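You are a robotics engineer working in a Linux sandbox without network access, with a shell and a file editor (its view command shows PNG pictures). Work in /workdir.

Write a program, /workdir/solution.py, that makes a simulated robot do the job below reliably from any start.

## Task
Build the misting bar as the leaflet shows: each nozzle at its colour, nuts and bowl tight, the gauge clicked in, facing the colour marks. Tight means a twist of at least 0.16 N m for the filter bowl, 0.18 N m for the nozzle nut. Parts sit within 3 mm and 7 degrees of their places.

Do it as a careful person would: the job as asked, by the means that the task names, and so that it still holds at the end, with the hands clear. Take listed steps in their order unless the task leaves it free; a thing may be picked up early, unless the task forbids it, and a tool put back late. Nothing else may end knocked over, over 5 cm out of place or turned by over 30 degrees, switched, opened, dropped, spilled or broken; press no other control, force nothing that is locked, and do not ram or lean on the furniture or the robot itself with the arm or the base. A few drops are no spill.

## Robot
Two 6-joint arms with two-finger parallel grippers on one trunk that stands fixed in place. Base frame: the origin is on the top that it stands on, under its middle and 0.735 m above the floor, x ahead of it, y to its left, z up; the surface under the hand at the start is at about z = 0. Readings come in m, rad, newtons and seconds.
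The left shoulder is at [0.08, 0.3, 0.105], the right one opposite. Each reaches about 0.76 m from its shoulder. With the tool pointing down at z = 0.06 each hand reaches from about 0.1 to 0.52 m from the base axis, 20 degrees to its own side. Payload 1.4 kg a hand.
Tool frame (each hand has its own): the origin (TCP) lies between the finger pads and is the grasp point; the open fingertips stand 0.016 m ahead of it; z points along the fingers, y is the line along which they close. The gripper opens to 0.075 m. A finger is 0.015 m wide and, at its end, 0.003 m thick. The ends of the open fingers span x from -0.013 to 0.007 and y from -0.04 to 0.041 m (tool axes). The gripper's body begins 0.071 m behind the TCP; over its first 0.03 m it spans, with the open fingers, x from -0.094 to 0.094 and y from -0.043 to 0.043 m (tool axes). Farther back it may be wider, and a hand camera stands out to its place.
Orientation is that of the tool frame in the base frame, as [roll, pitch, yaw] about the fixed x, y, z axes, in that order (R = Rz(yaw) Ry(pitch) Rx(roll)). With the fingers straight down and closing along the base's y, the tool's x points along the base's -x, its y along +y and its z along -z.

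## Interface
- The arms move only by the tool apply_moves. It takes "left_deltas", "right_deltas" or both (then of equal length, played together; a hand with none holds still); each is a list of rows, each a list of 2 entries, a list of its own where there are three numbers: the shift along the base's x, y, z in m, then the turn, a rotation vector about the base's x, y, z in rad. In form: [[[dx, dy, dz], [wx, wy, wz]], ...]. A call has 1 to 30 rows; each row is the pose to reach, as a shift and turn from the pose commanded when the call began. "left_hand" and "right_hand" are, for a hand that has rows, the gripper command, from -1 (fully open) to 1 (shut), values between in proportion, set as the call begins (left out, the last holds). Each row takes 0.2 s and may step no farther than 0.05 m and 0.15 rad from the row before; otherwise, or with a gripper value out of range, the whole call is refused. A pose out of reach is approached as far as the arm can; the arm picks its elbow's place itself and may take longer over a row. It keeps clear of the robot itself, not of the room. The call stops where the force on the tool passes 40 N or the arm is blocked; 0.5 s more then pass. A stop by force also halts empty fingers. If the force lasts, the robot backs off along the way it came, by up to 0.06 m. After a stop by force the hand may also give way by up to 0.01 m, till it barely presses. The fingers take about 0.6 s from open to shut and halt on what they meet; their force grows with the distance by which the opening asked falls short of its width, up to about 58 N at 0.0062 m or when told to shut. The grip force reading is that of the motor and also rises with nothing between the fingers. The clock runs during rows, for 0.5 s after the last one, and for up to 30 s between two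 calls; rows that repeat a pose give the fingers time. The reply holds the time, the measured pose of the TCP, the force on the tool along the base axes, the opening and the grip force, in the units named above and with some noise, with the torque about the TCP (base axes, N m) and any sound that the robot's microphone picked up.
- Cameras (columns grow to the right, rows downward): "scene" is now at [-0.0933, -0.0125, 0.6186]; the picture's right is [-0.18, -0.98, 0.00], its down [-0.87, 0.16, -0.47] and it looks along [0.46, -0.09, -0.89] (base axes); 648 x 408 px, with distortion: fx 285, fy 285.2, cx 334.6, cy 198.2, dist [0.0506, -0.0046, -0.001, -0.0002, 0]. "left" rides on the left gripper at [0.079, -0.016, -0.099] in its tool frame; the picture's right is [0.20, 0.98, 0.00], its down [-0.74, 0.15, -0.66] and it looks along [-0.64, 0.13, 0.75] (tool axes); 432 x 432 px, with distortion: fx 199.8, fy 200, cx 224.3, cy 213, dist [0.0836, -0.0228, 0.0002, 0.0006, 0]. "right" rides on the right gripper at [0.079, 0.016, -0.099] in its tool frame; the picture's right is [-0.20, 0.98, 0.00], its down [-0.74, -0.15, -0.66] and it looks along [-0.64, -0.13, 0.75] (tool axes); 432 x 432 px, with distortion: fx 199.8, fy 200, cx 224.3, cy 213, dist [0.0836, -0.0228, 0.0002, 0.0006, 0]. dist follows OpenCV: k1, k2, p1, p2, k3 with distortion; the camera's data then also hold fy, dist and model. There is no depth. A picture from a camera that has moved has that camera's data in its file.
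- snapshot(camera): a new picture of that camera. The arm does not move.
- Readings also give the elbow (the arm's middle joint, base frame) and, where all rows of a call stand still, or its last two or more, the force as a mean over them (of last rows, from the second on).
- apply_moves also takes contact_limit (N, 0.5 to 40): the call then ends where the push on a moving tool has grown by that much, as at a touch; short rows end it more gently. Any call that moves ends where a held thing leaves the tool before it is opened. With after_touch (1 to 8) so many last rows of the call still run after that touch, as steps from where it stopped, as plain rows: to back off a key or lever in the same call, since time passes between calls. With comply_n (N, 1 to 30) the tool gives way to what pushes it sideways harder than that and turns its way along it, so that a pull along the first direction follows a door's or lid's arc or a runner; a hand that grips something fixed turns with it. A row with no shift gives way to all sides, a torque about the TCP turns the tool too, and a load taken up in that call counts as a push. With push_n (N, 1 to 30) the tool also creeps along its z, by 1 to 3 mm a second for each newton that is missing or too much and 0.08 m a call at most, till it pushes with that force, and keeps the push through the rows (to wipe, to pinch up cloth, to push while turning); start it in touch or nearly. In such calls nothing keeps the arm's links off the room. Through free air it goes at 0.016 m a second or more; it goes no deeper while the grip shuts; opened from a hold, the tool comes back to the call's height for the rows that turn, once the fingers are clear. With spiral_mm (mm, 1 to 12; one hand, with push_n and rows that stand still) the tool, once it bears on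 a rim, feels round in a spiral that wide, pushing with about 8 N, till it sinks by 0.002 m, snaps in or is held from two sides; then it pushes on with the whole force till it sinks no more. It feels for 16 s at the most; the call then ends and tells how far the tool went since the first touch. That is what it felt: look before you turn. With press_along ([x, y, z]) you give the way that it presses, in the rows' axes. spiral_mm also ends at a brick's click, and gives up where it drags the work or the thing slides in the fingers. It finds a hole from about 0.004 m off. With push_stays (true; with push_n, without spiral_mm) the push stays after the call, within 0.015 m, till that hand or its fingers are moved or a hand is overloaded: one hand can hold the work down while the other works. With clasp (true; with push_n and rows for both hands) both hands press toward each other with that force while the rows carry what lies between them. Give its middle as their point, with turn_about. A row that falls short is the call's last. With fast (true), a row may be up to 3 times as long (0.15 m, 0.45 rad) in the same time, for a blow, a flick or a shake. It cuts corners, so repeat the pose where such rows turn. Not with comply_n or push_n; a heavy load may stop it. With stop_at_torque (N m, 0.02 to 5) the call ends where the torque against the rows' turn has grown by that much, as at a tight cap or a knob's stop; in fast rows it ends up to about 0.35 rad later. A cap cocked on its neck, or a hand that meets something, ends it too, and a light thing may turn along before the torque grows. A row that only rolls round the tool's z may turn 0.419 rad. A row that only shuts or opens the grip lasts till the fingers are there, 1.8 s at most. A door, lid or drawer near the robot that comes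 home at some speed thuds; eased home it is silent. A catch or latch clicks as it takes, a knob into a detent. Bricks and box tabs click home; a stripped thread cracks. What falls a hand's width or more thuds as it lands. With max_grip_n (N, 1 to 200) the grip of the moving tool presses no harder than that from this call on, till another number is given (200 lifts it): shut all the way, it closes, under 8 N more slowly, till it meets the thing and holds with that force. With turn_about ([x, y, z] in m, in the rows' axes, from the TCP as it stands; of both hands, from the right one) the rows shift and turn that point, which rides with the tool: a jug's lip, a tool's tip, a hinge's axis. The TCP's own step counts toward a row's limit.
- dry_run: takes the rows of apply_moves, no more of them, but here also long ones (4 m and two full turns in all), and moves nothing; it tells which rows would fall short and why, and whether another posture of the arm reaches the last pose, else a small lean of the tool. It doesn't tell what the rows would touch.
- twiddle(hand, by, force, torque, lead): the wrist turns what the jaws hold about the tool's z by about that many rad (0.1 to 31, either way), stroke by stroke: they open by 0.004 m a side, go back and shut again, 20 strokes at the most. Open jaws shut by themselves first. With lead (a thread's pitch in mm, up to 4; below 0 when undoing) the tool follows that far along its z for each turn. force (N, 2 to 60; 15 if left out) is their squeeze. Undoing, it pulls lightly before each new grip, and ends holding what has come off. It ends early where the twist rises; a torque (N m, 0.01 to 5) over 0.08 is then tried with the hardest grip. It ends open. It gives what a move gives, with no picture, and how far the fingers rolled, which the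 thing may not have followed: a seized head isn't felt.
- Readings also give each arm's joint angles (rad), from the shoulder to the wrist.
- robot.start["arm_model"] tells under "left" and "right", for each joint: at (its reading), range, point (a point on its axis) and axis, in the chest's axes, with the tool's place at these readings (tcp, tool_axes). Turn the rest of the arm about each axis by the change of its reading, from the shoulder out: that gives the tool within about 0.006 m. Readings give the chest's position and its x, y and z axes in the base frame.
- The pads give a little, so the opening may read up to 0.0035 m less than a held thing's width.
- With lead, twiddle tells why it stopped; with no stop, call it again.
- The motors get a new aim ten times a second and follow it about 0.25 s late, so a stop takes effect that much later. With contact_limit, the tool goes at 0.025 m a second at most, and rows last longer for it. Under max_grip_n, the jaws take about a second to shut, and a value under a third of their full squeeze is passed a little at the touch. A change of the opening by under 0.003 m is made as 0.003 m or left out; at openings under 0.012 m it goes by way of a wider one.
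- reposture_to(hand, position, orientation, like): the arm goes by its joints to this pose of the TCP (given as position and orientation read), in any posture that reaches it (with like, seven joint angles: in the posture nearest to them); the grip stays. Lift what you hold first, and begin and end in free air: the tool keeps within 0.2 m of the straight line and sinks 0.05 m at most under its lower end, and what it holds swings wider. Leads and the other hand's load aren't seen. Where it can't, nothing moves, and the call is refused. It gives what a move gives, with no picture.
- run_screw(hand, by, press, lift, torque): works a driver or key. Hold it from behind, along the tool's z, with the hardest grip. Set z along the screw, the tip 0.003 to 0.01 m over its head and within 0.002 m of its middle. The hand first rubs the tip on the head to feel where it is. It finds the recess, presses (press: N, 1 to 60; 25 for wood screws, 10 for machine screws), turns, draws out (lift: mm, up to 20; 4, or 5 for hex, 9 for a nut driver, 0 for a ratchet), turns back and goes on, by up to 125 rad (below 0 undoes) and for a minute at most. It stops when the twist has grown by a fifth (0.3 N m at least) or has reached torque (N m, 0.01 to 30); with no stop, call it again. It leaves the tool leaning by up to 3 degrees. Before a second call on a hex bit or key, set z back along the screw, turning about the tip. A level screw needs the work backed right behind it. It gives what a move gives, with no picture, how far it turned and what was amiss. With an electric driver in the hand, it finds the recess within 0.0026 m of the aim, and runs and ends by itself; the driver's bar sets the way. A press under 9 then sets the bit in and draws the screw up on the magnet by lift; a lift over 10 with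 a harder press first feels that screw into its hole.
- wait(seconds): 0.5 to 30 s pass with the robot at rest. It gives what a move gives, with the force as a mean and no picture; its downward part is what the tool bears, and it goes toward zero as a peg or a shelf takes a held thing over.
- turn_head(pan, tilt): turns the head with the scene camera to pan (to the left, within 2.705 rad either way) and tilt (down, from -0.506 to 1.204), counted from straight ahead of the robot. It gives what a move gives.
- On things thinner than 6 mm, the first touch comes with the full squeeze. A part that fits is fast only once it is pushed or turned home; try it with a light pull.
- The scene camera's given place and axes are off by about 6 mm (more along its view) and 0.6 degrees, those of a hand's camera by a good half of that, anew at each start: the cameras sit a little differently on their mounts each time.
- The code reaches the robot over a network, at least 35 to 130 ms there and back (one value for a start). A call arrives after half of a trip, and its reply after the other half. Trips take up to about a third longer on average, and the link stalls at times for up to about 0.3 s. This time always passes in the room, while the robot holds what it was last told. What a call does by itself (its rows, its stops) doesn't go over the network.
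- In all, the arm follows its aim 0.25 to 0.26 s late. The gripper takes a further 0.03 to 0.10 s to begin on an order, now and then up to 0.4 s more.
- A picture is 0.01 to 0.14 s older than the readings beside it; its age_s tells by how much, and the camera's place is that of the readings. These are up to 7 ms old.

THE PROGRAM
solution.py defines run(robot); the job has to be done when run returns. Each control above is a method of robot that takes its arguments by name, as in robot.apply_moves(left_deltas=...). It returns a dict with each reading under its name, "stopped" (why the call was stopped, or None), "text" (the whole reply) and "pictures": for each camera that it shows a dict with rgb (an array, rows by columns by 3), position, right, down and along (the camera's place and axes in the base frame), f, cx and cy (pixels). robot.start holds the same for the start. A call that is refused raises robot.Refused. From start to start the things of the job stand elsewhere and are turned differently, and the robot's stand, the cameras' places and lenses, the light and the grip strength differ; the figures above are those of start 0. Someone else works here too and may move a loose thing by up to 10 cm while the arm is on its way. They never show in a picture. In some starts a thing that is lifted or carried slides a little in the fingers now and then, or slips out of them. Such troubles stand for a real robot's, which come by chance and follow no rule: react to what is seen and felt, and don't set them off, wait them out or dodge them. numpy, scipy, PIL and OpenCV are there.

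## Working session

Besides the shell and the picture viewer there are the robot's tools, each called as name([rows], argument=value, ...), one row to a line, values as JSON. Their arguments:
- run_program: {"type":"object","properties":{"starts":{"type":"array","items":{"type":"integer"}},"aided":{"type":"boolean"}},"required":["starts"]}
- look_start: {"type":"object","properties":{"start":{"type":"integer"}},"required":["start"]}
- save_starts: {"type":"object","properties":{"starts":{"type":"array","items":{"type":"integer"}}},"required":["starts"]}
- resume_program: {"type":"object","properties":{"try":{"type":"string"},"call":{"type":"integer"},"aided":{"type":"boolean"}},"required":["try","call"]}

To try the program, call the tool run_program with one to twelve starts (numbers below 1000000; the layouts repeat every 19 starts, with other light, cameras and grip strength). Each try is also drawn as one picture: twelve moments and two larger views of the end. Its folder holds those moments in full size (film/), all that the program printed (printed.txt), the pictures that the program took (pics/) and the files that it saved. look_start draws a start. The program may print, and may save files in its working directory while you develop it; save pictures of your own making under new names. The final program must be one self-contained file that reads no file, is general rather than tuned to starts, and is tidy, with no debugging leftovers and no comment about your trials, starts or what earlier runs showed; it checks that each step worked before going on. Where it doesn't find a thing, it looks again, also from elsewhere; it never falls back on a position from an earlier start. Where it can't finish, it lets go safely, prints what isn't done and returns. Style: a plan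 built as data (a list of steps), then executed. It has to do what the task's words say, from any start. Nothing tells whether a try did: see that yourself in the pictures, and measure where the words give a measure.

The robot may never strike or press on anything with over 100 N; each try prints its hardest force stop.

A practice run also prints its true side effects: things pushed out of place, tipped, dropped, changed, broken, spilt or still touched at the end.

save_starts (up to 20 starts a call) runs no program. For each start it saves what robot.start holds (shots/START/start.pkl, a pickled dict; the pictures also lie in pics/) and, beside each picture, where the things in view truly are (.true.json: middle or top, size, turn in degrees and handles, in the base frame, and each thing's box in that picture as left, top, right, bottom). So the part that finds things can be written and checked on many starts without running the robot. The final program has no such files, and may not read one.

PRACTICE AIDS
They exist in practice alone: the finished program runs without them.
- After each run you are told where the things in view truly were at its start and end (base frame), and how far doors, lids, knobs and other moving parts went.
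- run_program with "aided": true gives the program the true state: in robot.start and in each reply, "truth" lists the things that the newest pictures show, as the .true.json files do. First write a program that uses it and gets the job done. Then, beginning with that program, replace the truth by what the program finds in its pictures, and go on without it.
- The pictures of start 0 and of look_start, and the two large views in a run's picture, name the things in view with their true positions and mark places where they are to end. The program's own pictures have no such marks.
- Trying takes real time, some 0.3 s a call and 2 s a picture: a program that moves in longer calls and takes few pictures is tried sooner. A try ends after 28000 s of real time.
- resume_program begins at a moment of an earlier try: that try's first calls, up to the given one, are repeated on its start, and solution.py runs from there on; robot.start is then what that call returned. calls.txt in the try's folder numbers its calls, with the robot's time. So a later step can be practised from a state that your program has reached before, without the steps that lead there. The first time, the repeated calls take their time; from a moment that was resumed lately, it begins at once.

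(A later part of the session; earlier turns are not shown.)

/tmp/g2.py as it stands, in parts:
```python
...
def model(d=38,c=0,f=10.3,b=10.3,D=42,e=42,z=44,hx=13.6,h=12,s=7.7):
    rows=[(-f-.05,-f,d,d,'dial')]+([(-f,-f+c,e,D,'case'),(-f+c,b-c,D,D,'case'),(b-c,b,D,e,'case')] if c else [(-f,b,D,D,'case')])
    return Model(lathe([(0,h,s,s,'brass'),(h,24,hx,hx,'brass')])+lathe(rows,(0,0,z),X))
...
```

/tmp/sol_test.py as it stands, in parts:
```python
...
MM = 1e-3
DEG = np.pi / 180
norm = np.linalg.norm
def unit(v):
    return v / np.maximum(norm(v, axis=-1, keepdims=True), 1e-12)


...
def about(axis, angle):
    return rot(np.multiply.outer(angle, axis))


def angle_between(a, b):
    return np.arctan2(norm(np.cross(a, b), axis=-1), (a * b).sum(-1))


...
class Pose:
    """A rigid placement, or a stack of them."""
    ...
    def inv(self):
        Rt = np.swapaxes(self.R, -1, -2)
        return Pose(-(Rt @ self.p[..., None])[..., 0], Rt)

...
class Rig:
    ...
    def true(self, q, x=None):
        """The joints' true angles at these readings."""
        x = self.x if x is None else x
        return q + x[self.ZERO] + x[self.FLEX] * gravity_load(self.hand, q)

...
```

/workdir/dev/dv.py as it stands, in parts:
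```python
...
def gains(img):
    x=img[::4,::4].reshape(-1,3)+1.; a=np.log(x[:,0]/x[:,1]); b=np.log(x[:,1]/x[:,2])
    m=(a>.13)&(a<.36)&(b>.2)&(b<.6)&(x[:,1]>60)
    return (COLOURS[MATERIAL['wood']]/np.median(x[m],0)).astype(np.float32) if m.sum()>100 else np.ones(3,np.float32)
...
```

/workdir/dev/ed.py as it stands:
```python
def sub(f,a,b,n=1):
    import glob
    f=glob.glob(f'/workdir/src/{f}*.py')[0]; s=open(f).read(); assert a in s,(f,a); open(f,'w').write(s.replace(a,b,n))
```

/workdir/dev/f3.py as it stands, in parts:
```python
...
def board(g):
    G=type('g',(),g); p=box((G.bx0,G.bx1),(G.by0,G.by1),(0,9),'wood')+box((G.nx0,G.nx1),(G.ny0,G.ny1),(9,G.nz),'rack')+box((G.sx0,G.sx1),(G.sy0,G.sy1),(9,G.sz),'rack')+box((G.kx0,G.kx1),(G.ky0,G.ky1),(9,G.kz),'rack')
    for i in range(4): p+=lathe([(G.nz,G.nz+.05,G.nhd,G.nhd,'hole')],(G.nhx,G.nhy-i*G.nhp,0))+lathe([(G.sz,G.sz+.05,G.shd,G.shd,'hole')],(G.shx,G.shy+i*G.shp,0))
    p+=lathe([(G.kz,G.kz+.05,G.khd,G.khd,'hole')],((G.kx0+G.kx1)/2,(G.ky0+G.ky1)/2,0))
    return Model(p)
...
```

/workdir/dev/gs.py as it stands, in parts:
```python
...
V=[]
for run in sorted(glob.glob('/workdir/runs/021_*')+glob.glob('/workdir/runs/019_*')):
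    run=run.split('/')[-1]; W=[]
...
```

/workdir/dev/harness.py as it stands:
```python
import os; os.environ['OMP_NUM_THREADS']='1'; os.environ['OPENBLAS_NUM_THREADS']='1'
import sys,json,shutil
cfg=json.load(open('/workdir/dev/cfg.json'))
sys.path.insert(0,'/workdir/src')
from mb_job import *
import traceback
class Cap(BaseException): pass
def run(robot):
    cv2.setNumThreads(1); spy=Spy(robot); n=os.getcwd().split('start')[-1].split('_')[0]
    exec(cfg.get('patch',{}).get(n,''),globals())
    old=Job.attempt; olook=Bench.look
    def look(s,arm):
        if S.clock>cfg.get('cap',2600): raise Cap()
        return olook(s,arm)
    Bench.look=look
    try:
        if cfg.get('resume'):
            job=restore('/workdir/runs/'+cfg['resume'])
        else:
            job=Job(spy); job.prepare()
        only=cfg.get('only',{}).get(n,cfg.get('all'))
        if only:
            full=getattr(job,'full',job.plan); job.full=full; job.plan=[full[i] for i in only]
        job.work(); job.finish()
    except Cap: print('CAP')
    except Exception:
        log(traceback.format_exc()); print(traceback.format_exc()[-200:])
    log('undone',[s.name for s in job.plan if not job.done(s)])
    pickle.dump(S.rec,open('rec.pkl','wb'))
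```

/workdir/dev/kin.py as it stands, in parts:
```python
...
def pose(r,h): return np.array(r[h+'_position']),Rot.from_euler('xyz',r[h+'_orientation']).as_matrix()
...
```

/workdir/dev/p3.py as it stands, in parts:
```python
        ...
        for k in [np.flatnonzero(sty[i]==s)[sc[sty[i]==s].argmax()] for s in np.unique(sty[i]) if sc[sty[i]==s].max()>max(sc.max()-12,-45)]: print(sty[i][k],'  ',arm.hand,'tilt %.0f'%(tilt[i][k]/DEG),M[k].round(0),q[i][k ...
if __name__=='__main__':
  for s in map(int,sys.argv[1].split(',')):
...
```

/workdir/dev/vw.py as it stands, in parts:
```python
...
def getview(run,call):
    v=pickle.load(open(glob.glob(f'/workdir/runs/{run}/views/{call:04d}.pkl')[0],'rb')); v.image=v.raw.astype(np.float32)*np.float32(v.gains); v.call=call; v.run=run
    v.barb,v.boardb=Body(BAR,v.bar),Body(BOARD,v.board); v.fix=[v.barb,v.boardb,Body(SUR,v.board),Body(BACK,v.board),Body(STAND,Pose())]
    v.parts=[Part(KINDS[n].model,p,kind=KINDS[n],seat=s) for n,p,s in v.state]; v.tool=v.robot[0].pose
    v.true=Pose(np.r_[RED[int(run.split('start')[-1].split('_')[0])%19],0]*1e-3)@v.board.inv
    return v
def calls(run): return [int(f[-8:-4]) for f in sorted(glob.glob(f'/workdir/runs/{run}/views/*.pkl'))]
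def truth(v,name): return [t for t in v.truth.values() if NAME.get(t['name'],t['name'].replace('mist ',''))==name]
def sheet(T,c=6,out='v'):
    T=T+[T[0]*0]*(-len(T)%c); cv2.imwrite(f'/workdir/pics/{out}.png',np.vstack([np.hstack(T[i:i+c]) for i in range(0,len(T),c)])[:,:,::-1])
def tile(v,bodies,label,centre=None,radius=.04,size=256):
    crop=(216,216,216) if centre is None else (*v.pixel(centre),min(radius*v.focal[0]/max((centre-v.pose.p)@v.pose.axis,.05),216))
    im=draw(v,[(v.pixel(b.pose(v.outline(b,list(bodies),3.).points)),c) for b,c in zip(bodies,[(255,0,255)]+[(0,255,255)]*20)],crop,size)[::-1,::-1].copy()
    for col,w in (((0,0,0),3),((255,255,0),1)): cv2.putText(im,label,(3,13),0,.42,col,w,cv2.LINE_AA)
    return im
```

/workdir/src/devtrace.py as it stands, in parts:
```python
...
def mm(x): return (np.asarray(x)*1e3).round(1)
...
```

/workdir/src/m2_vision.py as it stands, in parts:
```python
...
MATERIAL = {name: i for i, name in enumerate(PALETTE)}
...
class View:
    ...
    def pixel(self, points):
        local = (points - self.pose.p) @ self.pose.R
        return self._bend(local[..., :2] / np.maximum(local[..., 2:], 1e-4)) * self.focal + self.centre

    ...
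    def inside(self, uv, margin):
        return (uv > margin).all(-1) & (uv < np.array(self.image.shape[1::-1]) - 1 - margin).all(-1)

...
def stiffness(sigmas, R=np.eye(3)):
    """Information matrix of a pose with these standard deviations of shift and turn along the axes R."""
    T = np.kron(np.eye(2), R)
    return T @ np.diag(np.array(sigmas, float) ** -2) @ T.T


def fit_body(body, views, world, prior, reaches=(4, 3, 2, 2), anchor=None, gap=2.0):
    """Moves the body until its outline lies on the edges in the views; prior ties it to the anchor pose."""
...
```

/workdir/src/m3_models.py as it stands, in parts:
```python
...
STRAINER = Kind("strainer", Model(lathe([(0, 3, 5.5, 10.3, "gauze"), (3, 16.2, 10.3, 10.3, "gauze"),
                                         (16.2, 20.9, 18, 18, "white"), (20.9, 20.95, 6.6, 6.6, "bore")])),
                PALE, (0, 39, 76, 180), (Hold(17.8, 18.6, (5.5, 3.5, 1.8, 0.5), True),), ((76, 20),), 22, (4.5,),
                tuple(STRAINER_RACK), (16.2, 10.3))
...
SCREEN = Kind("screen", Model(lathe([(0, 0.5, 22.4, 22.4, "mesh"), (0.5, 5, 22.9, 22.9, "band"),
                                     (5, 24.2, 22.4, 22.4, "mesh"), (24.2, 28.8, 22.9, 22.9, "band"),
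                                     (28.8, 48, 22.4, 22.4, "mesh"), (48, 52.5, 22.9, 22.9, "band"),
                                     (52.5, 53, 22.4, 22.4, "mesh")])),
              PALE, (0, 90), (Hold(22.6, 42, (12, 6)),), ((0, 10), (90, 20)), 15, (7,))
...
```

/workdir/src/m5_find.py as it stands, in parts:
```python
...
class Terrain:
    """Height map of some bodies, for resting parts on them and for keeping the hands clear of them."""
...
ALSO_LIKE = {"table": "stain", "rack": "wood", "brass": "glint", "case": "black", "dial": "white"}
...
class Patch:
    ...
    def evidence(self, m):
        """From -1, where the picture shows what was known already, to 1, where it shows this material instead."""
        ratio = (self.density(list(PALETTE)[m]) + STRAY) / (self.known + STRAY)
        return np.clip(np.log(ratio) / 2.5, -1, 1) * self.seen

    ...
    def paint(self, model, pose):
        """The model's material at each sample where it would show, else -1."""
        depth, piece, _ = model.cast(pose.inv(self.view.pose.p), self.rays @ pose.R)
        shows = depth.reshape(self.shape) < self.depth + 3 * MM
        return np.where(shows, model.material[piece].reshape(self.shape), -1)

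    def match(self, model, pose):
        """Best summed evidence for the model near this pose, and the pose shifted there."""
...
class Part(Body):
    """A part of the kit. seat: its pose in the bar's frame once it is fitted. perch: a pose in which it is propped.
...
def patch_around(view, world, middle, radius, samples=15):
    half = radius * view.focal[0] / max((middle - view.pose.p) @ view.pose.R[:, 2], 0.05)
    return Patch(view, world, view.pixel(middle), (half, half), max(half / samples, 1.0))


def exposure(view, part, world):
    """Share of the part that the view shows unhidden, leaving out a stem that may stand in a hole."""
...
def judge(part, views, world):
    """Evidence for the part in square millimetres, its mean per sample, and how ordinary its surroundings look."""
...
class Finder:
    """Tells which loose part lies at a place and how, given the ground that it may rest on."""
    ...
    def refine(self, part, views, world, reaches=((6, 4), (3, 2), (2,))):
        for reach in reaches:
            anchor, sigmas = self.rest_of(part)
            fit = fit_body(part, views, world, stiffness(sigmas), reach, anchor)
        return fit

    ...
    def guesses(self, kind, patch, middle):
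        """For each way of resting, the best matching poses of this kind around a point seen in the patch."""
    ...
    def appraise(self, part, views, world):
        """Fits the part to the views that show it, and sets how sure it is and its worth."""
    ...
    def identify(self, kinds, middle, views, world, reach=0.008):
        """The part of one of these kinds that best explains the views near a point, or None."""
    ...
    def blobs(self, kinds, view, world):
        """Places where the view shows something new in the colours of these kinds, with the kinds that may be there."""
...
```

```bash
cd /workdir; echo '{"cap":230,"all":[0]}' > dev/cfg.json; cp dev/harness.py solution.py; sed -n '150,351p' src/m5_find.py | grep -v "# dev" | cut -c1-150; grep -n "def vacant" -A8 src/m8_bench.py | cut -d- -f2-;  grep -n "def borne_out" -A12 src/m8_bench.py | cut -d- -f2-
```

```text
@dataclass(eq=False)
class Part(Body):
    """A part of the kit. seat: its pose in the bar's frame once it is fitted. perch: a pose in which it is propped.
    fast: whether it is screwed tight or clicked in. sure: how well the pictures bear it out, 1 being enough.
    worth: how much of them it explains."""
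    kind: Kind = None
    sure: float = 0.0
    worth: float = 0.0
    seat: Pose = None
    perch: Pose = None
    fast: bool = False

    @property
    def middle(self):
        return self.pose(self.model.centre)

    @property
    def tip(self):
        return angle_between(self.pose.axis, Z)

    @property
    def leaning(self):
        return 20 * DEG < self.tip < 55 * DEG


def patch_around(view, world, middle, radius, samples=15):
    half = radius * view.focal[0] / max((middle - view.pose.p) @ view.pose.R[:, 2], 0.05)
    return Patch(view, world, view.pixel(middle), (half, half), max(half / samples, 1.0))


def exposure(view, part, world):
    """Share of the part that the view shows unhidden, leaving out a stem that may stand in a hole."""
    points = part.model.points[::5]
    points = part.pose(points[points[:, 2] >= part.kind.stem[0] * MM - 1e-6] if part.tip < 25 * DEG else points)
    ahead = (points - view.pose.p) @ view.pose.R[:, 2] > 0.04
    depth = view.cast([b for b in world if b is not part] + view.robot, unit(points - view.pose.p))[0]
    return (ahead & view.inside(view.pixel(points), 4) & (depth > norm(points - view.pose.p, axis=1) - 6 * MM)).mean()


def judge(part, views, world):
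    """Evidence for the part in square millimetres, its mean per sample, and how ordinary its surroundings look."""
    others = [b for b in world if b is not part]
    area = total = count = 0
    ordinary = []
    for view in views:
        patch = patch_around(view, others, part.middle, 1.5 * part.model.girth)
        evidence, shown, around = patch.verdict(part.model, part.pose)
        area += evidence * patch.sample_area(part.middle)
        total, count = total + evidence, count + shown
        ordinary.append(around)
    return area / len(views), total / max(count, 8), np.mean(ordinary)


def presence(part, fit, views, world):
    """How well edges and colours together bear out a part where one is expected; about 0.4 divides yes from no."""
    return fit.quality + 0.5 * judge(part, views, world)[1]


class Finder:
    """Tells which loose part lies at a place and how, given the ground that it may rest on."""

    def __init__(self, ground, board):
        self.ground, self.board = ground, board

    def sockets(self, kind):
        """Where the foot of such a part is when it stands in one of its holes on the board."""
        return self.board.pose((np.reshape(kind.sockets, (-1, 4))[:, :3] - kind.stem[0] * Z) * MM)

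    def socketed(self, part):
        """If the part stands in one of its holes, its upright pose there and how firmly to believe in that."""
        upright = part.pose.turned(turn_onto(part.pose.axis, Z), part.middle)
        for place, (*_, bore) in zip(self.sockets(part.kind), part.kind.sockets):
            loose = bore - part.kind.stem[1] > 3
            if part.tip < (24 if loose else 12) * DEG and min(norm((place - p)[:2]) for p in (upright.p, part.pose.p)) < 6 * MM:
                lean = 0.06 if part.kind.round or not loose else 0.2
                return Pose(place, upright.R), (0.002, 0.002, 0.0015, lean, lean, 0.5)
        return None

    def rest_of(self, part):
        """The nearest pose in which the part could be at rest, and how firmly to believe in it."""
        pose = part.pose
        if part.perch:
            return part.perch, (0.002, 0.002, 0.002, 0.06, 0.06, 0.5)
        if socketed := self.socketed(part):
            return socketed
        if part.tip < 5 * DEG:
            upright = pose.turned(turn_onto(pose.axis, Z), part.middle)
            return self.ground.settled(part.model, upright), (0.004, 0.004, 0.0015, 0.03, 0.03, 0.5)
        lying = min((about(Y, tip * DEG)[2] for tip in part.kind.rests), key=lambda up: abs(up[2] - pose.axis[2])
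                    - (not part.kind.round) * up @ pose.R[2])
        if part.kind.round:
            lying = np.r_[unit(pose.R[2, :2]) * abs(lying[0]), lying[2]]
        if angle_between(lying, pose.R[2]) < 12 * DEG:
            pose = pose.turned(turn_onto(pose.R @ lying, Z), part.middle)
            return self.ground.settled(part.model, pose), (0.004, 0.004, 0.0018, 0.05, 0.05, 0.3)
        return self.ground.settled(part.model, pose), (0.004, 0.004, 0.002, 0.12, 0.12, 0.3)

    def refine(self, part, views, world, reaches=((6, 4), (3, 2), (2,))):
        for reach in reaches:
            anchor, sigmas = self.rest_of(part)
            fit = fit_body(part, views, world, stiffness(sigmas), reach, anchor)
        return fit

    def turn_stem(self, pose, patches):
        """Turns the gauge about its dial until its stem lies on brass. Returns the square millimetres that bear
        that out, and the pose."""
        def tried(angle):
            turned = pose.turned(about(pose.R[:, 0], angle * DEG), pose(DIAL.centre))
            if angle and turned.p[2] < self.ground.under(turned.p) - 0.002:
                return -np.inf, turned
            return sum(patch.evidence(brass)[patch.paint(GAUGE.model, turned) == brass].sum() * patch.sample_area(turned.p)
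                       for patch in patches) - 25 * bool(angle), turned

        brass = MATERIAL["brass"]
        for angles in (range(0, 360, 18), (0, -9, 9)):
            area, pose = max(map(tried, angles), key=lambda found: found[0])
        return area, pose

    def guesses(self, kind, patch, middle):
        """For each way of resting, the best matching poses of this kind around a point seen in the patch."""
        def lying(R):
            place = middle
            for _ in range(2):
                pose = self.ground.settled(model, Pose(place - R @ model.centre, R))
                place = view.at_height(view.pixel(middle), pose(model.centre)[2])
            return patch.match(model, pose.shifted(place - pose(model.centre)))

        def best_turn(match, rest, symmetric):
            best = max((match(about(Z, yaw * DEG) @ rest) for yaw in range(0, 1 if symmetric else 360, 30)), key=lambda m: m[0])
            for step in () if symmetric else (15 * DEG, 7.5 * DEG):
                best = max([best] + [match(about(Z, yaw) @ best[1].R) for yaw in (-step, step)], key=lambda m: m[0])
            return best

        view, model = patch.view, kind.model if kind.round else DIAL
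        for tip in kind.rests + (-72, 72) * (not kind.round):
            rest = about(Y, tip * DEG)
            score, pose = best_turn(lying, rest, abs(rest[2, 2 if kind.round else 0]) > 0.99)
            area, pose = (0, pose) if kind.round or score < 3 else self.turn_stem(pose, [patch])
            yield score + area / patch.sample_area(middle), pose
        for socket in self.sockets(kind):
            centre = socket + kind.model.centre
            if norm(view.at_height(view.pixel(middle), centre[2]) - centre) < 0.02 + 0.01 * (not kind.round):
                yield best_turn(lambda R: patch.match(kind.model, Pose(socket, R)), np.eye(3), kind.round)

    def follow_up(self, part, view, world, reach=0.012):
        """Finds a known part again near where it was."""
        score, pose = patch_around(view, world, part.middle, part.model.girth + reach, 40).match(part.model, part.pose)
        if score > 3 and not part.perch:
            part.pose = pose
        self.appraise(part, [view], world)

    def appraise(self, part, views, world):
        """Fits the part to the views that show it, and sets how sure it is and its worth."""
        usable = [view for view in views if exposure(view, part, world) > 0.65]
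        part.sure = part.worth = 0.0
        if not usable:
            return
        fit, most = self.refine(part, usable, world), np.inf
        if part.kind is GAUGE and not (part.perch or self.socketed(part)):
            others = [body for body in world if body is not part]
            stem, part.pose = self.turn_stem(part.pose, [patch_around(view, others, part.pose(DIAL.centre), 0.052, 30)
                                                         for view in usable])
            fit, most = self.refine(part, usable, world, ((3, 2), (2,))), 0.85 + stem / 250
            fit.quality += np.clip(stem / len(usable) / 900, 0, 0.2)
        area, mean, ordinary = judge(part, usable, world)
        part.sure = min(fit.quality / (0.42 if len(usable) > 1 else 0.52), mean / 0.35, ordinary / 0.55, most)
        if part.sure > 0.7:
            part.worth = fit.quality * np.sqrt(max(area, 0) * fit.count / len(usable)) * (0.85 if part.leaning else 1)

    def identify(self, kinds, middle, views, world, reach=0.008):
        """The part of one of these kinds that best explains the views near a point, or None."""
        patch = patch_around(views[0], world, middle, 1.5 * max(k.model.girth for k in kinds) + reach, 24)
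        guesses = sorted(((score, kind, pose) for kind in kinds for score, pose in self.guesses(kind, patch, middle)),
                         key=lambda g: -g[0])
        parts = [Part(kind.model, pose, kind=kind) for score, kind, pose in guesses[:6] if score > max(0.55 * guesses[0][0], 3)]
        for part in parts:
            self.appraise(part, views, world)
        return max((part for part in parts if part.worth), key=lambda part: part.worth, default=None)

    def blobs(self, kinds, view, world):
        """Places where the view shows something new in the colours of these kinds, with the kinds that may be there."""
        size = np.array(view.image.shape[1::-1])
        patch = Patch(view, world, size / 2, size / 2 - 2, 2.0)
        place = view.pose.p + patch.rays.reshape(*patch.shape, 3) * patch.depth[..., None]
        within = (patch.depth < 0.8) & (place[..., 0] > -0.12) & (place[..., 0] < 0.7) & (abs(place[..., 1]) < 0.8)
        groups = {}
        for kind in kinds:
            groups.setdefault(kind.shade, []).append(kind)
        found = []
        for shade, group in groups.items():
            new = np.uint8(within & (np.max([patch.evidence(MATERIAL[name]) for name in shade], 0) > 0.6))
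            count, labels, stats, centres = cv2.connectedComponentsWithStats(
                cv2.morphologyEx(new, cv2.MORPH_OPEN, np.ones((2, 2), np.uint8)))
            for i in range(1, count):
                uv = patch.uv[0, 0] + patch.stride * (centres[i] - 0.5)
                depth = np.median(patch.depth[labels == i])
                area = stats[i, cv2.CC_STAT_AREA] * (patch.stride * depth / view.focal[0] / MM) ** 2
                if 50 < area < 9000:
                    found.append((area, view.pose.p + view.ray(uv) * (depth - 15 * MM), group))
        return [f[1:] for f in sorted(found, key=lambda f: -f[0])]
210:    def vacant(self, point):
        """Whether neither a known part nor the robot's stand is at this point."""
        stand = self.fixtures[0]
        return (all(norm(point - part.middle) > 0.012 for part in self.parts)
                and stand.model.distance(stand.pose.inv(point)[None])[0] > 0.008)

    def borne_out(self, part):
        """Whether two earlier doubtful finds agree with this one."""
        alike = [other for other in self.hunches if other.kind is part.kind and norm(other.middle - part.middle) < 0.004
216:    def borne_out(self, part):
        """Whether two earlier doubtful finds agree with this one."""
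        alike = [other for other in self.hunches if other.kind is part.kind and norm(other.middle - part.middle) < 0.004
                 and abs(other.pose.axis @ part.pose.axis) > 0.97]
        enough = len(alike) > 1 and part.sure > 0.8
        self.hunches = [other for other in self.hunches if other not in alike] if enough else self.hunches + [part]
        return enough

    def discover(self, views, earlier=()):
        """Adds the parts of the kit that are not yet known and that these views show. Returns the doubtful finds."""
        leads = [(norm(middle - view.pose.p) + 0.2 * (self.finder.ground.under(middle) > 0.015), view, middle, kinds)
                 for view in views for middle, kinds in self.finder.blobs(self.missing(), view, self.world())]
        tried, doubtful = [], []
```

run_program(starts=[116], aided=true)

```text
start 116: the program ran to its end; ended at 235 s after 93 calls; force stops 0; side effects: mb screen is still touched; picture: runs/029_start116/film.png
truly, at the start (base frame, m): filter screen middle [0.27, 0.231, 0.036], turned -172.0 degrees; thimble strainer middle [0.23, 0.091, 0.02], turned 48.0 degrees; red mist nozzle middle [0.236, -0.391, 0.025], turned -113.0 degrees; thimble strainer middle [0.156, 0.15, 0.02], turned -165.0 degrees; yellow mist nozzle middle [0.222, -0.31, 0.025], turned -59.0 degrees; thimble strainer middle [0.131, 0.053, 0.007], turned -3.0 degrees; green mist nozzle middle [0.187, -0.494, 0.016], turned 144.0 degrees; thimble strainer middle [0.345, 0.169, 0.02], turned 61.0 degrees; blue mist nozzle middle [0.195, -0.345, 0.033], turned -90.0 degrees; filter bowl middle [0.274, 0.314, 0.033], turned 167.0 degrees; pressure gauge middle [0.441, 0.238, 0.019], turned -103.0 degrees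; nozzle nut middle [0.283, -0.307, 0.02], turned -118.0 degrees; nozzle nut middle [0.258, -0.473, 0.02], turned 169.0 degrees; nozzle nut middle [0.355, -0.356, 0.02], turned -14.0 degrees; nozzle nut middle [0.342, -0.411, 0.02], turned 28.0 degrees; yellow t-shirt middle [0.287, -0.611, 0.031], its own corners (two of the hem, then the upper outer ends) [[0.298, -0.643, 0.009], [0.305, -0.617, 0.001], [0.373, -0.553, 0.001], [0.187, -0.638, 0.002]], the middle of its top edge [0.27, -0.567, 0.002], 21% lying open
truly, at the end (base frame, m): filter screen middle [0.27, 0.231, 0.065], turned -172.0 degrees; thimble strainer middle [0.23, 0.091, 0.02], turned 48.0 degrees; thimble strainer middle [0.156, 0.15, 0.02], turned -165.0 degrees; thimble strainer middle [0.131, 0.053, 0.007], turned -3.0 degrees; thimble strainer middle [0.345, 0.169, 0.02], turned 61.0 degrees; blue mist nozzle middle [0.195, -0.345, 0.033], turned -90.0 degrees; filter bowl middle [0.263, 0.276, 0.033], turned -109.0 degrees; pressure gauge middle [0.441, 0.238, 0.019], turned -103.0 degrees; misting bar work board middle [0.305, -0.07, 0.015], turned -90.0 degrees; misting bar middle [0.32, -0.066, 0.044], turned -90.0 degrees; misting bar leaflet middle [0.587, -0.07, 0.133], turned -90.0 degrees
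CAP
```

```bash
cd /workdir; cp old/solution_v3.py solution.py; grep -n "found\|missing" runs/029_start116/log.txt | grep -i "strainer" | cut -c1-170 | head -24
```

```text
41:[60 135s c37] found 1.56 strainer [156.5 149.7  19.7] tip 0 | err [ 0.5 -0.3 -0.3] tilt 0 yaw -165.0 true [156. 150.  20.]
43:[60 135s c38] found 1.73 strainer [345.5 169.1  19.2] tip 1 | err [ 0.5  0.1 -0.8] tilt 0 yaw 61.0 true [345. 169.  20.]
46:[60 135s c41] found 1.78 strainer [230.1  91.8  20.5] tip 0 | err [0.1 0.8 0.5] tilt 0 yaw 48.0 true [230.  91.  20.]
47:[60 135s c41] found 0.98 strainer [133.   48.6   8.5] tip 39 | err [ 2.  -4.4  1.5] tilt 75 yaw -3.0 true [131.  53.   7.]
49:[60 135s c44] missing ['strainer'] 1
50:[62 162s c44] found 0.74 strainer [132.8  51.9   8.4] tip 75 | err [ 1.8 -1.1  1.4] tilt 75 yaw -3.0 true [131.  53.   7.]
51:[62 162s c44] missing ['strainer'] 1
52:[64 166s c46] missing ['strainer'] 0
53:[66 172s c47] missing ['strainer'] 0
54:[69 183s c48] missing ['strainer'] 0
55:[72 193s c49] missing ['strainer'] 0
56:[74 196s c49] missing ['strainer'] 0
57:[76 199s c49] missing ['strainer'] 0
58:[79 208s c50] found 0.73 strainer [132.4  53.8  10.4] tip 0 | err [1.4 0.8 3.4] tilt 75 yaw -3.0 true [131.  53.   7.]
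59:[79 208s c50] missing ['strainer'] 1
60:[81 213s c51] found 0.75 strainer [134.   54.1   9.5] tip 77 | err [3.  1.1 2.5] tilt 75 yaw -3.0 true [131.  53.   7.]
61:[81 213s c51] found 0.75 strainer [132.9  53.5   9.9] tip 76 | err [1.9 0.5 2.9] tilt 75 yaw -3.0 true [131.  53.   7.]
62:[81 213s c51] missing ['strainer'] 2
```

```bash
cd /workdir; grep -n "def settled" -B1 -A16 src/m5_find.py | cut -d- -f2- | cut -c1-150; grep -n "def under" -A8 src/m5_find.py | cut -d- -f2- | cut -c1-150; grep -n "def verdict" -A12 src/m2_vision.py src/m5_find.py | cut -d- -f3- | cut -c1-150; grep -n "Finder(" src/*.py | cut -c1-170
cat > dev/f116.py <<'E'
import sys; sys.path.insert(0,'/workdir/dev')
from vw import *
run=sys.argv[1]; P0=np.array([.131,.053,.007]); T=[]
job=None
for c in calls(run):
    v=getview(run,c); P=v.true.inv(P0)
    if (P-v.pose.p)@v.pose.axis<.05 or not v.inside(v.pixel(P)[None],15)[0]: continue
    world=v.fix+[p for p in v.parts if norm(p.middle-P)>.02]
    F=Finder(Terrain([v.boardb,v.barb]) if len(sys.argv)<3 else eval(sys.argv[2]),v.boardb)
    part=F.identify([STRAINER],P,[v],world)
    if not part: print(c,None); continue
    fit=F.refine(part,[v],world); a,m,o=judge(part,[v],world)
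    print(c,'d %.0f'%(norm(P-v.pose.p)/MM),'sure %.2f'%part.sure,'q %.2f mean %.2f ord %.2f'%(fit.quality/.52,m/.35,o/.55),'tip %.0f'%(part.tip/DEG),mm(v.true(part.middle)-P0)); T.append(tile(v,[part],f'{c} {part.sure:.2f}',P,.03,200))
sheet(T[:12],6)
E
```

```text
42:    def settled(self, model, pose):
        """The pose raised or lowered until the model touches the ground."""
        points = pose(model.points)
        return pose.shifted(Z * (self.under(points) - points[:, 2]).max())

    def clearance(self, points):
        """How far each point is from the nearest thing, up to the widest margin; negative inside it."""
        if self._grown is None:
            sizes = 2 * np.rint(self.MARGINS / self.CELL).astype(int) + 1
            self._grown = np.stack([cv2.dilate(self.height, cv2.getStructuringElement(cv2.MORPH_ELLIPSE, (n, n)))
                                    for n in map(int, sizes)], -1)
        cell = self._cell(points)
        above = points[..., 2:].astype(np.float32) - self._grown[cell[..., 0], cell[..., 1]]
        return np.minimum(above, self.MARGINS.astype(np.float32)).max(-1)


# ---------------------------------------------------------------- finding parts by their colours and shapes
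38:    def under(self, points):
        cell = self._cell(points)
        return self.core[cell[..., 0], cell[..., 1]]

    def settled(self, model, pose):
        """The pose raised or lowered until the model touches the ground."""
        points = pose(model.points)
        return pose.shifted(Z * (self.under(points) - points[:, 2]).max())

src/m5_find.py:141:    def verdict(self, model, pose):
        """Summed evidence, the samples that show the model, and the share of its surroundings that look as expected."""
        paint = self.paint(model, pose)
        shows = (paint >= 0) & self.seen
        total = sum(self.evidence(m)[paint == m].sum() for m in np.unique(paint[shows]))
        grown = [cv2.dilate(np.uint8(paint >= 0), np.ones((n, n), np.uint8)) > 0 for n in (5, 11)]
        around = grown[1] & ~grown[0] & self.seen
        return total, shows.sum(), (self.known[around] > 3 * STRAY).mean() if around.any() else 1.0


@dataclass(eq=False)
class Part(Body):
    """A part of the kit. seat: its pose in the bar's frame once it is fitted. perch: a pose in which it is propped.
src/m8_bench.py:81:        self.finder = Finder(Terrain([self.board, self.bar] + fitted), self.board)
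```

```bash
cd /workdir; sed -n '8,37p' src/m5_find.py | cut -c1-150; sed -n '100,140p' src/m5_find.py | cut -c1-150; timeout 120 python3 dev/f116.py 029_start116
```

```text
    CELL, CORNER, SHAPE = 2 * MM, np.array([-0.25, -0.95]), (520, 950)
    MARGINS = np.array([0, 2, 4, 8, 12, 18, 24, 32]) * MM

    def __init__(self, bodies, walls=(), floor=0.0):
        self.walls = walls
        self.height = np.full(self.SHAPE, floor, np.float32)
        for body in bodies:
            cells, tops = self._patch(body)
            self.height[cells] = np.maximum(self.height[cells], tops)
        self.core = cv2.erode(self.height, np.ones((3, 3), np.uint8))
        self._grown = None

    def _cell(self, points):
        return np.clip(np.rint((points[..., :2] - self.CORNER) / self.CELL).astype(int), 0, np.array(self.SHAPE) - 1)

    def _patch(self, body):
        points = body.pose(body.model.points)
        known = body.footprint
        if known is None or known[0].shape != points.shape or abs(known[0] - points).max() > 0.5 * MM:
            low, high = self._cell(points.min(0)), self._cell(points.max(0)) + 1
            grid = np.stack(np.meshgrid(*map(np.arange, low, high), indexing="ij"), -1)
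            ground = np.c_[grid.reshape(-1, 2) * self.CELL + self.CORNER, np.zeros(grid.size // 2)]
            sky = points.mean(0) + 100 * Z
            rays = unit(ground - sky)
            depth = body.model.cast(body.pose.inv(sky), rays @ body.pose.R)[0]
            tops = np.maximum(sky[2] + np.minimum(depth, 200) * rays[:, 2], 0).reshape(grid.shape[:2])
            body.footprint = points, tuple(map(slice, low, high)), tops
        return body.footprint[1:]

            if name in ("unknown", "finger"):
                self.seen &= ~near
            else:
                self.known = np.maximum(self.known, near * self.density(name))

    def density(self, name):
        if name not in self._density:
            mean, spread = np.float32(LOOKS[name][:3]), np.float32(LOOKS[name][3:])
            off = (((self.features - mean) / spread) ** 2).sum(-1)
            also = self.density(ALSO_LIKE[name]) if name in ALSO_LIKE else 0
            self._density[name] = np.maximum((1 + off / 8) ** -5.5 / spread.prod(), also)
        return self._density[name]

    def evidence(self, m):
        """From -1, where the picture shows what was known already, to 1, where it shows this material instead."""
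        ratio = (self.density(list(PALETTE)[m]) + STRAY) / (self.known + STRAY)
        return np.clip(np.log(ratio) / 2.5, -1, 1) * self.seen

    def sample_area(self, point):
        """What one sample covers at this point, in square millimetres."""
        return (self.stride * norm(point - self.view.pose.p) / self.view.focal[0] / MM) ** 2

    def paint(self, model, pose):
        """The model's material at each sample where it would show, else -1."""
        depth, piece, _ = model.cast(pose.inv(self.view.pose.p), self.rays @ pose.R)
        shows = depth.reshape(self.shape) < self.depth + 3 * MM
        return np.where(shows, model.material[piece].reshape(self.shape), -1)

    def match(self, model, pose):
        """Best summed evidence for the model near this pose, and the pose shifted there."""
        paint = self.paint(model, pose)
        rows, columns = np.nonzero(paint >= 0)
        if len(rows) < 4:
            return -np.inf, pose
        cut = paint[rows.min():rows.max() + 1, columns.min():columns.max() + 1]
        total = sum(cv2.matchTemplate(self.evidence(m), np.float32(cut == m), cv2.TM_CCORR) for m in np.unique(cut[cut >= 0]))
        row, column = np.unravel_index(total.argmax(), total.shape)
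        middle = pose(model.centre)
        uv = self.view.pixel(middle) + self.stride * np.array([column - columns.min(), row - rows.min()])
        return total.max(), pose.shifted(self.view.at_height(uv, middle[2]) - middle)

11 None
15 None
17 None
27 None
29 d 315 sure 0.73 q 0.65 mean 0.71 ord 1.82 tip 0 [-5.1  2.6  3.5]
38 None
40 None
51 d 311 sure 0.92 q 0.96 mean 1.28 ord 1.82 tip 76 [ 2.4 -5.3  0.5]
62 None
64 None
69 None
79 d 329 sure 0.82 q 0.86 mean 1.49 ord 1.82 tip 39 [-0.1 -3.7  2.8]
81 d 214 sure 1.17 q 1.45 mean 1.20 ord 1.80 tip 76 [3.1 2.6 0.5]
```

View /workdir/pics/v.png

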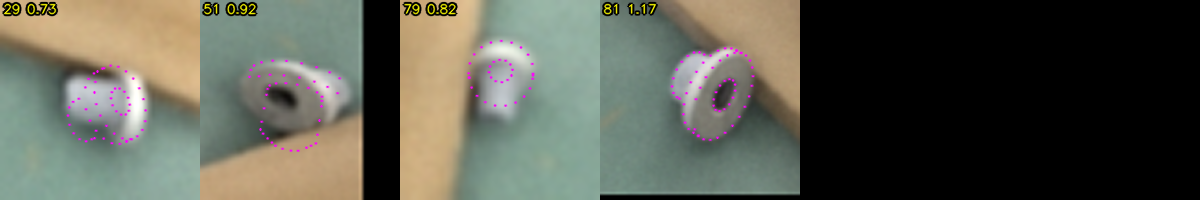

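```bash
cd /workdir; cat > dev/f116b.py <<'E'
import sys; sys.path.insert(0,'/workdir/dev')
from vw import *
run=sys.argv[1]; P0=np.array([.131,.053,.0075]); T=[]
for c in calls(run):
    v=getview(run,c); P=v.true.inv(P0)
    if (P-v.pose.p)@v.pose.axis<.05 or not v.inside(v.pixel(P)[None],15)[0]: continue
    world=v.fix+[p for p in v.parts if norm(p.middle-P)>.02]
    F=Finder(Terrain([v.boardb,v.barb]),v.boardb); R=about(Z,-93*DEG)@about(Y,76*DEG)
    part=Part(STRAINER.model,Pose(P-R@STRAINER.model.centre,R),kind=STRAINER); ex=exposure(v,part,world)
    if ex<.5: print(c,'hidden'); continue
    T.append(tile(v,[part,v.boardb],f'{c} true',P,.03,200))
    patch=patch_around(v,world,P,1.5*STRAINER.model.girth+.008,24); s0=patch.match(part.model,part.pose)[0]
    G=[(round(float(s)),round(angle_between(p.axis,Z)/DEG),round(float(v.true(p(part.model.centre))[2]*1e3))) for s,p in F.guesses(STRAINER,patch,P)]
    F.appraise(part,[v],world); fit=F.refine(part,[v],world); a,m,o=judge(part,[v],world)
    print(c,'d %.0f ex %.2f'%(norm(P-v.pose.p)/MM,ex),'sure %.2f'%part.sure,'q %.2f mean %.2f'%(fit.quality/.52,m/.35),'tip %.0f'%(part.tip/DEG),mm(v.true(part.middle)-P0),'score',round(float(s0)),G,'boardz',mm(v.board.p[2]),'gains',v.gains.round(2))
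sheet(T[:12],6)
E
timeout 120 python3 dev/f116b.py 029_start116; sed -n '84,99p' src/m5_find.py | cut -c1-150; grep -n "^LOOKS" -A12 src/m5_find.py | cut -c1-170; grep -n "def surroundings_model" -A8 src/m3_models.py | cut -c1-170
```

```text
11 d 345 ex 1.00 sure 0.60 q 1.22 mean 0.58 tip 77 [ 0.1  2.4 -0.4] score 65 [(46, 0, 10), (79, 39, 10), (64, 76, 7), (-19, 180, 10)] boardz -0.0 gains [1.04 1.05 1.03]
15 hidden
17 d 260 ex 1.00 sure 0.80 q 1.05 mean 0.85 tip 75 [ 3.8 -0.2  0.3] score 83 [(72, 0, 10), (92, 39, 10), (94, 76, 7), (43, 180, 10)] boardz -0.0 gains [1.07 1.09 1.06]
27 hidden
29 d 314 ex 1.00 sure 0.62 q 0.87 mean 0.64 tip 76 [-0.4 -0.6 -0.2] score 69 [(64, 0, 10), (95, 39, 10), (87, 76, 7), (18, 180, 10)] boardz -0.0 gains [1.18 1.19 1.16]
38 hidden
40 hidden
51 d 311 ex 1.00 sure 0.75 q 1.32 mean 0.75 tip 76 [-1.   4.5 -0.1] score 91 [(60, 0, 10), (142, 39, 10), (169, 76, 7), (11, 180, 10)] boardz -0.0 gains [1.01 1.   0.97]
62 d 213 ex 1.00 sure 0.52 q 1.00 mean 0.52 tip 76 [ 1.5 -0.  -0.1] score 62 [(86, 0, 10), (96, 39, 10), (60, 76, 7), (21, 180, 10)] boardz -0.0 gains [1.2  1.22 1.18]
64 d 223 ex 1.00 sure 0.26 q 1.11 mean 0.25 tip 76 [ 1.7 -1.7 -0.3] score 42 [(84, 0, 10), (97, 39, 10), (75, 76, 7), (15, 180, 10)] boardz -0.0 gains [1.2  1.22 1.18]
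69 d 283 ex 0.54 sure 0.00 q 1.55 mean 1.38 tip 76 [ 2.1 -0.8 -0.1] score 12 [(4, 0, 10), (10, 39, 10), (13, 76, 7), (6, 180, 10)] boardz -0.0 gains [1.01 1.01 0.99]
79 d 329 ex 1.00 sure 0.49 q 0.67 mean 0.51 tip 76 [ 0.4 -2.8 -0.1] score 28 [(44, 0, 10), (54, 39, 10), (50, 76, 7), (-14, 180, 10)] boardz -0.0 gains [1.2  1.22 1.18]
81 d 213 ex 1.00 sure 1.20 q 1.46 mean 1.17 tip 77 [2.1 1.2 2. ] score 155 [(109, 0, 10), (154, 39, 10), (161, 76, 7), (100, 180, 10)] boardz -0.0 gains [1.01 1.01 0.99]
        self.view, self.stride = view, stride
        steps = [c + stride * np.arange(-int(h / stride), int(h / stride) + 1) for c, h in zip(centre, half)]
        self.uv = np.stack(np.meshgrid(*steps), -1)
        self.shape = self.uv.shape[:2]
        self.rays = view.ray(self.uv.reshape(-1, 2))
        colour = np.log(sum(view.sample(self.uv + stride * np.array(e)) for e in
                            itertools.product((-0.25, 0.25), repeat=2)) / 4 + 12)
        self.features = np.stack([colour.mean(-1), colour[..., 0] - colour[..., 1], colour[..., 2] - colour[..., 1]], -1)
        depth, _, _, material, _ = view.cast(world + view.robot, self.rays)
        self.depth, material = depth.reshape(self.shape), material.reshape(self.shape)
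        blur = np.ones((2 * int(np.ceil(2.5 / stride)) + 1,) * 2, np.uint8)
        self._density = {}
        self.known = np.zeros(self.shape, np.float32)
        self.seen = view.inside(self.uv, 0)
        for m in np.unique(material):
            name, near = list(PALETTE)[m], cv2.dilate((material == m).astype(np.uint8), blur) > 0
61:LOOKS = {
62-    "wood": (4.95, 0.175, -0.27, 0.27, 0.04, 0.05), "table": (4.95, -0.14, -0.07, 0.3, 0.05, 0.04),
63-    "stain": (4.8, -0.05, -0.16, 0.25, 0.07, 0.07), "rack": (4.55, 0.235, -0.28, 0.4, 0.05, 0.07),
64-    "hole": (3.8, 0.2, -0.22, 0.45, 0.09, 0.1), "plate": (4.75, 0, 0, 0.4, 0.05, 0.05),
65-    "pipe": (5.05, 0, 0, 0.3, 0.04, 0.04), "bore": (4.3, 0, 0, 0.45, 0.06, 0.06),
66-    "black": (3.9, 0.02, 0, 0.38, 0.07, 0.07), "pit": (3.4, 0.04, -0.03, 0.5, 0.13, 0.13),
67-    "red": (4.5, 0.88, -0.07, 0.3, 0.22, 0.1), "yellow": (4.75, 0.18, -1.1, 0.25, 0.07, 0.27),
68-    "green": (4.5, -0.62, -0.48, 0.3, 0.16, 0.13), "blue": (4.65, -0.45, 0.53, 0.3, 0.13, 0.12),
69-    "orange": (4.75, 0.56, -0.57, 0.3, 0.1, 0.16), "seal": (4.35, 0.65, -0.18, 0.3, 0.17, 0.09),
70-    "white": (5.3, 0.025, -0.04, 0.24, 0.035, 0.045), "gauze": (4.5, 0.05, -0.06, 0.32, 0.05, 0.06),
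71-    "mesh": (5.0, 0.015, -0.025, 0.33, 0.04, 0.055), "band": (5.0, 0.035, -0.075, 0.3, 0.04, 0.05),
72-    "glass": (4.95, -0.06, 0.02, 0.25, 0.045, 0.055), "brass": (4.3, 0.3, -0.95, 0.42, 0.09, 0.22),
73-    "glint": (5.4, 0.1, -0.66, 0.35, 0.06, 0.1), "case": (4.0, 0.0, 0.02, 0.45, 0.06, 0.06),
44:def surroundings_model():
45-    """The leaflet on its stand and the end of the table where other things are kept, in the board's frame."""
46-    outline = ((160, 0), (160, 14), (250, 272), (362, 272), (362, 0))
47-    return Model(hull([(x, y, z) for y in (-227, 203) for x, z in outline], "unknown")
48-                 + box((-200, 130), (TABLE_Y[0], -480), (0, 60), "unknown"))
49-
50-
51-def backdrop_model():
52-    """The walls at two edges of the table and the floor beyond the other two, in the board's frame."""
```

View /workdir/pics/v.png

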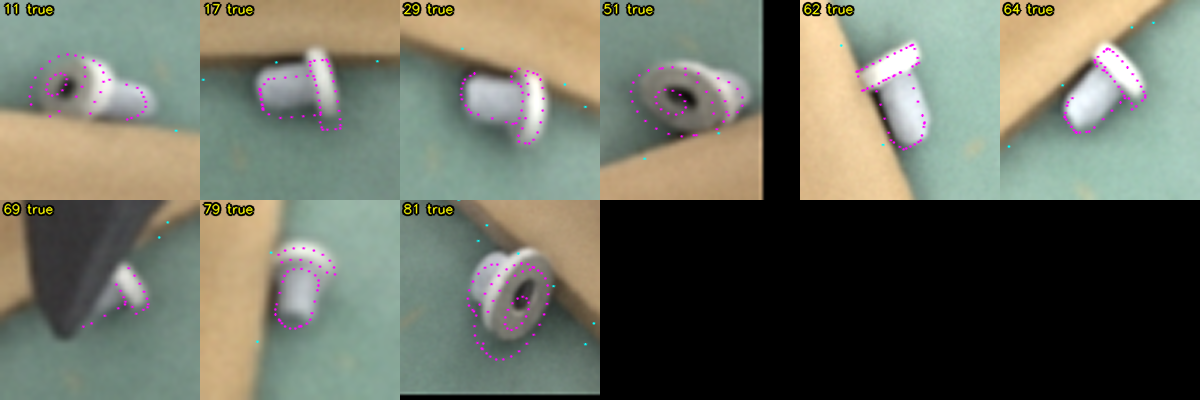

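```bash
cd /workdir; grep -n "^ALSO_LIKE\|^STRAY" -A1 src/m5_find.py | cut -c1-170; sed -n '74,78p' src/m5_find.py | cut -c1-170; cat > dev/f116c.py <<'E'
# colour of the gauze of lying strainers, over runs
import sys; sys.path.insert(0,'/workdir/dev')
from vw import *
from multiprocessing import Pool
def one(run):
    out=[]
    for c in calls(run):
        if c>420: break
        v=getview(run,c)
        parts=[p for p in v.parts if p.kind is STRAINER and not p.seat and 65*DEG<p.tip<85*DEG]
        if run.startswith('029'):
            R=about(Z,-93*DEG)@about(Y,76*DEG); parts=[Part(STRAINER.model,Pose(v.true.inv(np.array([.131,.053,.0075]))-R@STRAINER.model.centre,R),kind=STRAINER)]
        for part in parts:
            d=norm(part.middle-v.pose.p); world=v.fix+[p for p in v.parts if norm(p.middle-part.middle)>.01]
            if d>.33 or abs(unit(part.middle-v.pose.p)@part.pose.axis)>.6 or (part.middle-v.pose.p)@v.pose.axis<.05 or exposure(v,part,world)<.9: continue
            fit=fit_body(part,[v],world,stiffness((.004,.004,.002,.05,.05,.3)),(6,4,3,2))
            if fit.quality<.45: continue
            patch=patch_around(v,world,part.middle,.022); m=cv2.erode(np.uint8(patch.paint(part.model,part.pose)==MATERIAL['gauze']),np.ones((3,3),np.uint8))>0
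            if m.sum()>8: out.append(np.r_[np.median(patch.features[m],0),patch.evidence(MATERIAL['gauze'])[m].mean(),judge(part,[v],world)[1]/.35])
    return run,np.array(out)
if __name__=='__main__':
    runs=[d.split('/')[-1] for d in sorted(glob.glob('/workdir/runs/021_*')+glob.glob('/workdir/runs/029_*'))]
    with Pool(2) as p:
        for run,A in p.map(one,runs,1):
            if len(A): print(run,len(A),np.median(A,0).round(2),'least',A[:,-1].min().round(2))
E
timeout 300 python3 dev/f116c.py
```

```text
76:ALSO_LIKE = {"table": "stain", "rack": "wood", "brass": "glint", "case": "black", "dial": "white"}
77:STRAY = np.float32(1.0)
78-
    "dial": (4.95, 0.06, -0.09, 0.4, 0.04, 0.05),
}
ALSO_LIKE = {"table": "stain", "rack": "wood", "brass": "glint", "case": "black", "dial": "white"}
STRAY = np.float32(1.0)

021_start84 2 [ 5.49 -0.04  0.04  0.57  2.21] least 2.12
029_start116 4 [ 5.29 -0.03  0.02 -0.02  0.57] least 0.23
```

```bash
cd /workdir; cat > /tmp/e3.py <<'E'
import sys; sys.path.insert(0,'/workdir/dev')
from ed import sub
sub('m5','''    "dial": (4.95, 0.06, -0.09, 0.4, 0.04, 0.05),
''','''    "dial": (4.95, 0.06, -0.09, 0.4, 0.04, 0.05), "sheen": (5.35, -0.03, 0.03, 0.25, 0.04, 0.045),
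''')
sub('m5','"case": "black", "dial": "white"}','"case": "black", "dial": "white", "gauze": "sheen"}')
sub('m8','''"""Whether two earlier doubtful finds agree with this one."""''','''"""Whether enough earlier doubtful finds agree with this one."""''')
sub('m8','''enough = len(alike) > 1 and part.sure > 0.8''','''enough = len(alike) >= (2 if part.sure > 0.8 else 4)''')
E
python3 /tmp/e3.py; timeout 100 python3 dev/f116.py 029_start116; cat > dev/fp.py <<'E'
# pale finds in survey views, with and without the sheen look
import sys; sys.path.insert(0,'/workdir/dev')
from vw import *
import m5_find
from multiprocessing import Pool
def one(run):
    out=[]; C=[c for c in calls(run) if 20<c<75][::3]; TT={}
    for c in calls(run):
        if c<75:
            for n in('strainer','screen'):
                for t in truth(getview(run,c),n): TT[n,tuple(np.round(t['centre'],2))]=t
    for c in C:
        v=getview(run,c)
        if v.held: continue
        F=Finder(Terrain([v.boardb,v.barb]),v.boardb); world=v.fix
        for middle,kinds in F.blobs([STRAINER,SCREEN],v,world)[:7]:
            row=[]
            for on in (0,1):
                m5_find.ALSO_LIKE.pop('gauze',0)
                if on: m5_find.ALSO_LIKE['gauze']='sheen'
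                p=F.identify(kinds,middle,[v],world)
                if not p or p.sure<1: row.append('none'); continue
                m=v.true(p.middle); near=[t for (n,_),t in TT.items() if n==p.kind.name and norm(m-t['centre'])<.014]
                row.append('false' if not near else 'good' if any(min(abs(p.tip/DEG-t['tilt']),abs(180-p.tip/DEG-t['tilt']) if p.kind is SCREEN else 99)<15 for t in near) else 'pose')
            out.append((run[-3:],c,*row))
    return out
if __name__=='__main__':
    from collections import Counter
    runs=[d.split('/')[-1] for d in sorted(glob.glob('/workdir/runs/021_*')+glob.glob('/workdir/runs/029_*'))]
    with Pool(2) as p: R=sum(p.map(one,runs,1),[])
    print(Counter(r[2:] for r in R)); print([r for r in R if r[3] in('false','pose') and r[2]!=r[3]])
E
time timeout 500 python3 dev/fp.py
```

```text
11 d 345 sure 1.22 q 1.22 mean 1.45 ord 1.82 tip 77 [0.1 2.4 0.1]
15 None
17 d 261 sure 1.05 q 1.07 mean 2.42 ord 1.82 tip 75 [2.3 0.9 3.7]
27 None
29 d 315 sure 0.87 q 0.87 mean 2.28 ord 1.82 tip 76 [-0.4 -0.6  0.3]
38 None
40 None
51 d 311 sure 0.92 q 0.96 mean 1.28 ord 1.82 tip 76 [ 2.4 -5.3  0.5]
62 d 214 sure 0.91 q 0.90 mean 2.75 ord 1.82 tip 76 [-1.5 -0.   0.4]
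64 d 224 sure 1.11 q 1.11 mean 2.63 ord 1.82 tip 76 [ 1.7 -1.7  0.2]
69 None
79 d 329 sure 0.81 q 0.82 mean 2.10 ord 1.82 tip 39 [ 1.2 -3.3  2.8]
81 d 214 sure 1.46 q 1.45 mean 1.63 ord 1.80 tip 76 [3.1 2.6 0.5]
Counter({('none', 'none'): 295, ('good', 'good'): 89, ('false', 'false'): 7, ('pose', 'pose'): 3, ('none', 'good'): 1})
[]
real	1m28.093s
user	2m39.569s
sys	0m2.159s
```

```bash
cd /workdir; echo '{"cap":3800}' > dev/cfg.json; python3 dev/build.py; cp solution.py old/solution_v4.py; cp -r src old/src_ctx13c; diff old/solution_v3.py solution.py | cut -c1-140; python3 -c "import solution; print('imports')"
```

```text
undefined set()
unused []
2887 lines; longest 132 over 130: 2
849c849
<     "dial": (4.95, 0.06, -0.09, 0.4, 0.04, 0.05),
---
>     "dial": (4.95, 0.06, -0.09, 0.4, 0.04, 0.05), "sheen": (5.35, -0.03, 0.03, 0.25, 0.04, 0.045),
851c851
< ALSO_LIKE = {"table": "stain", "rack": "wood", "brass": "glint", "case": "black", "dial": "white"}
---
> ALSO_LIKE = {"table": "stain", "rack": "wood", "brass": "glint", "case": "black", "dial": "white", "gauze": "sheen"}
1964c1964
<         """Whether two earlier doubtful finds agree with this one."""
---
>         """Whether enough earlier doubtful finds agree with this one."""
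1967c1967
<         enough = len(alike) > 1 and part.sure > 0.8
---
>         enough = len(alike) >= (2 if part.sure > 0.8 else 4)
imports
```

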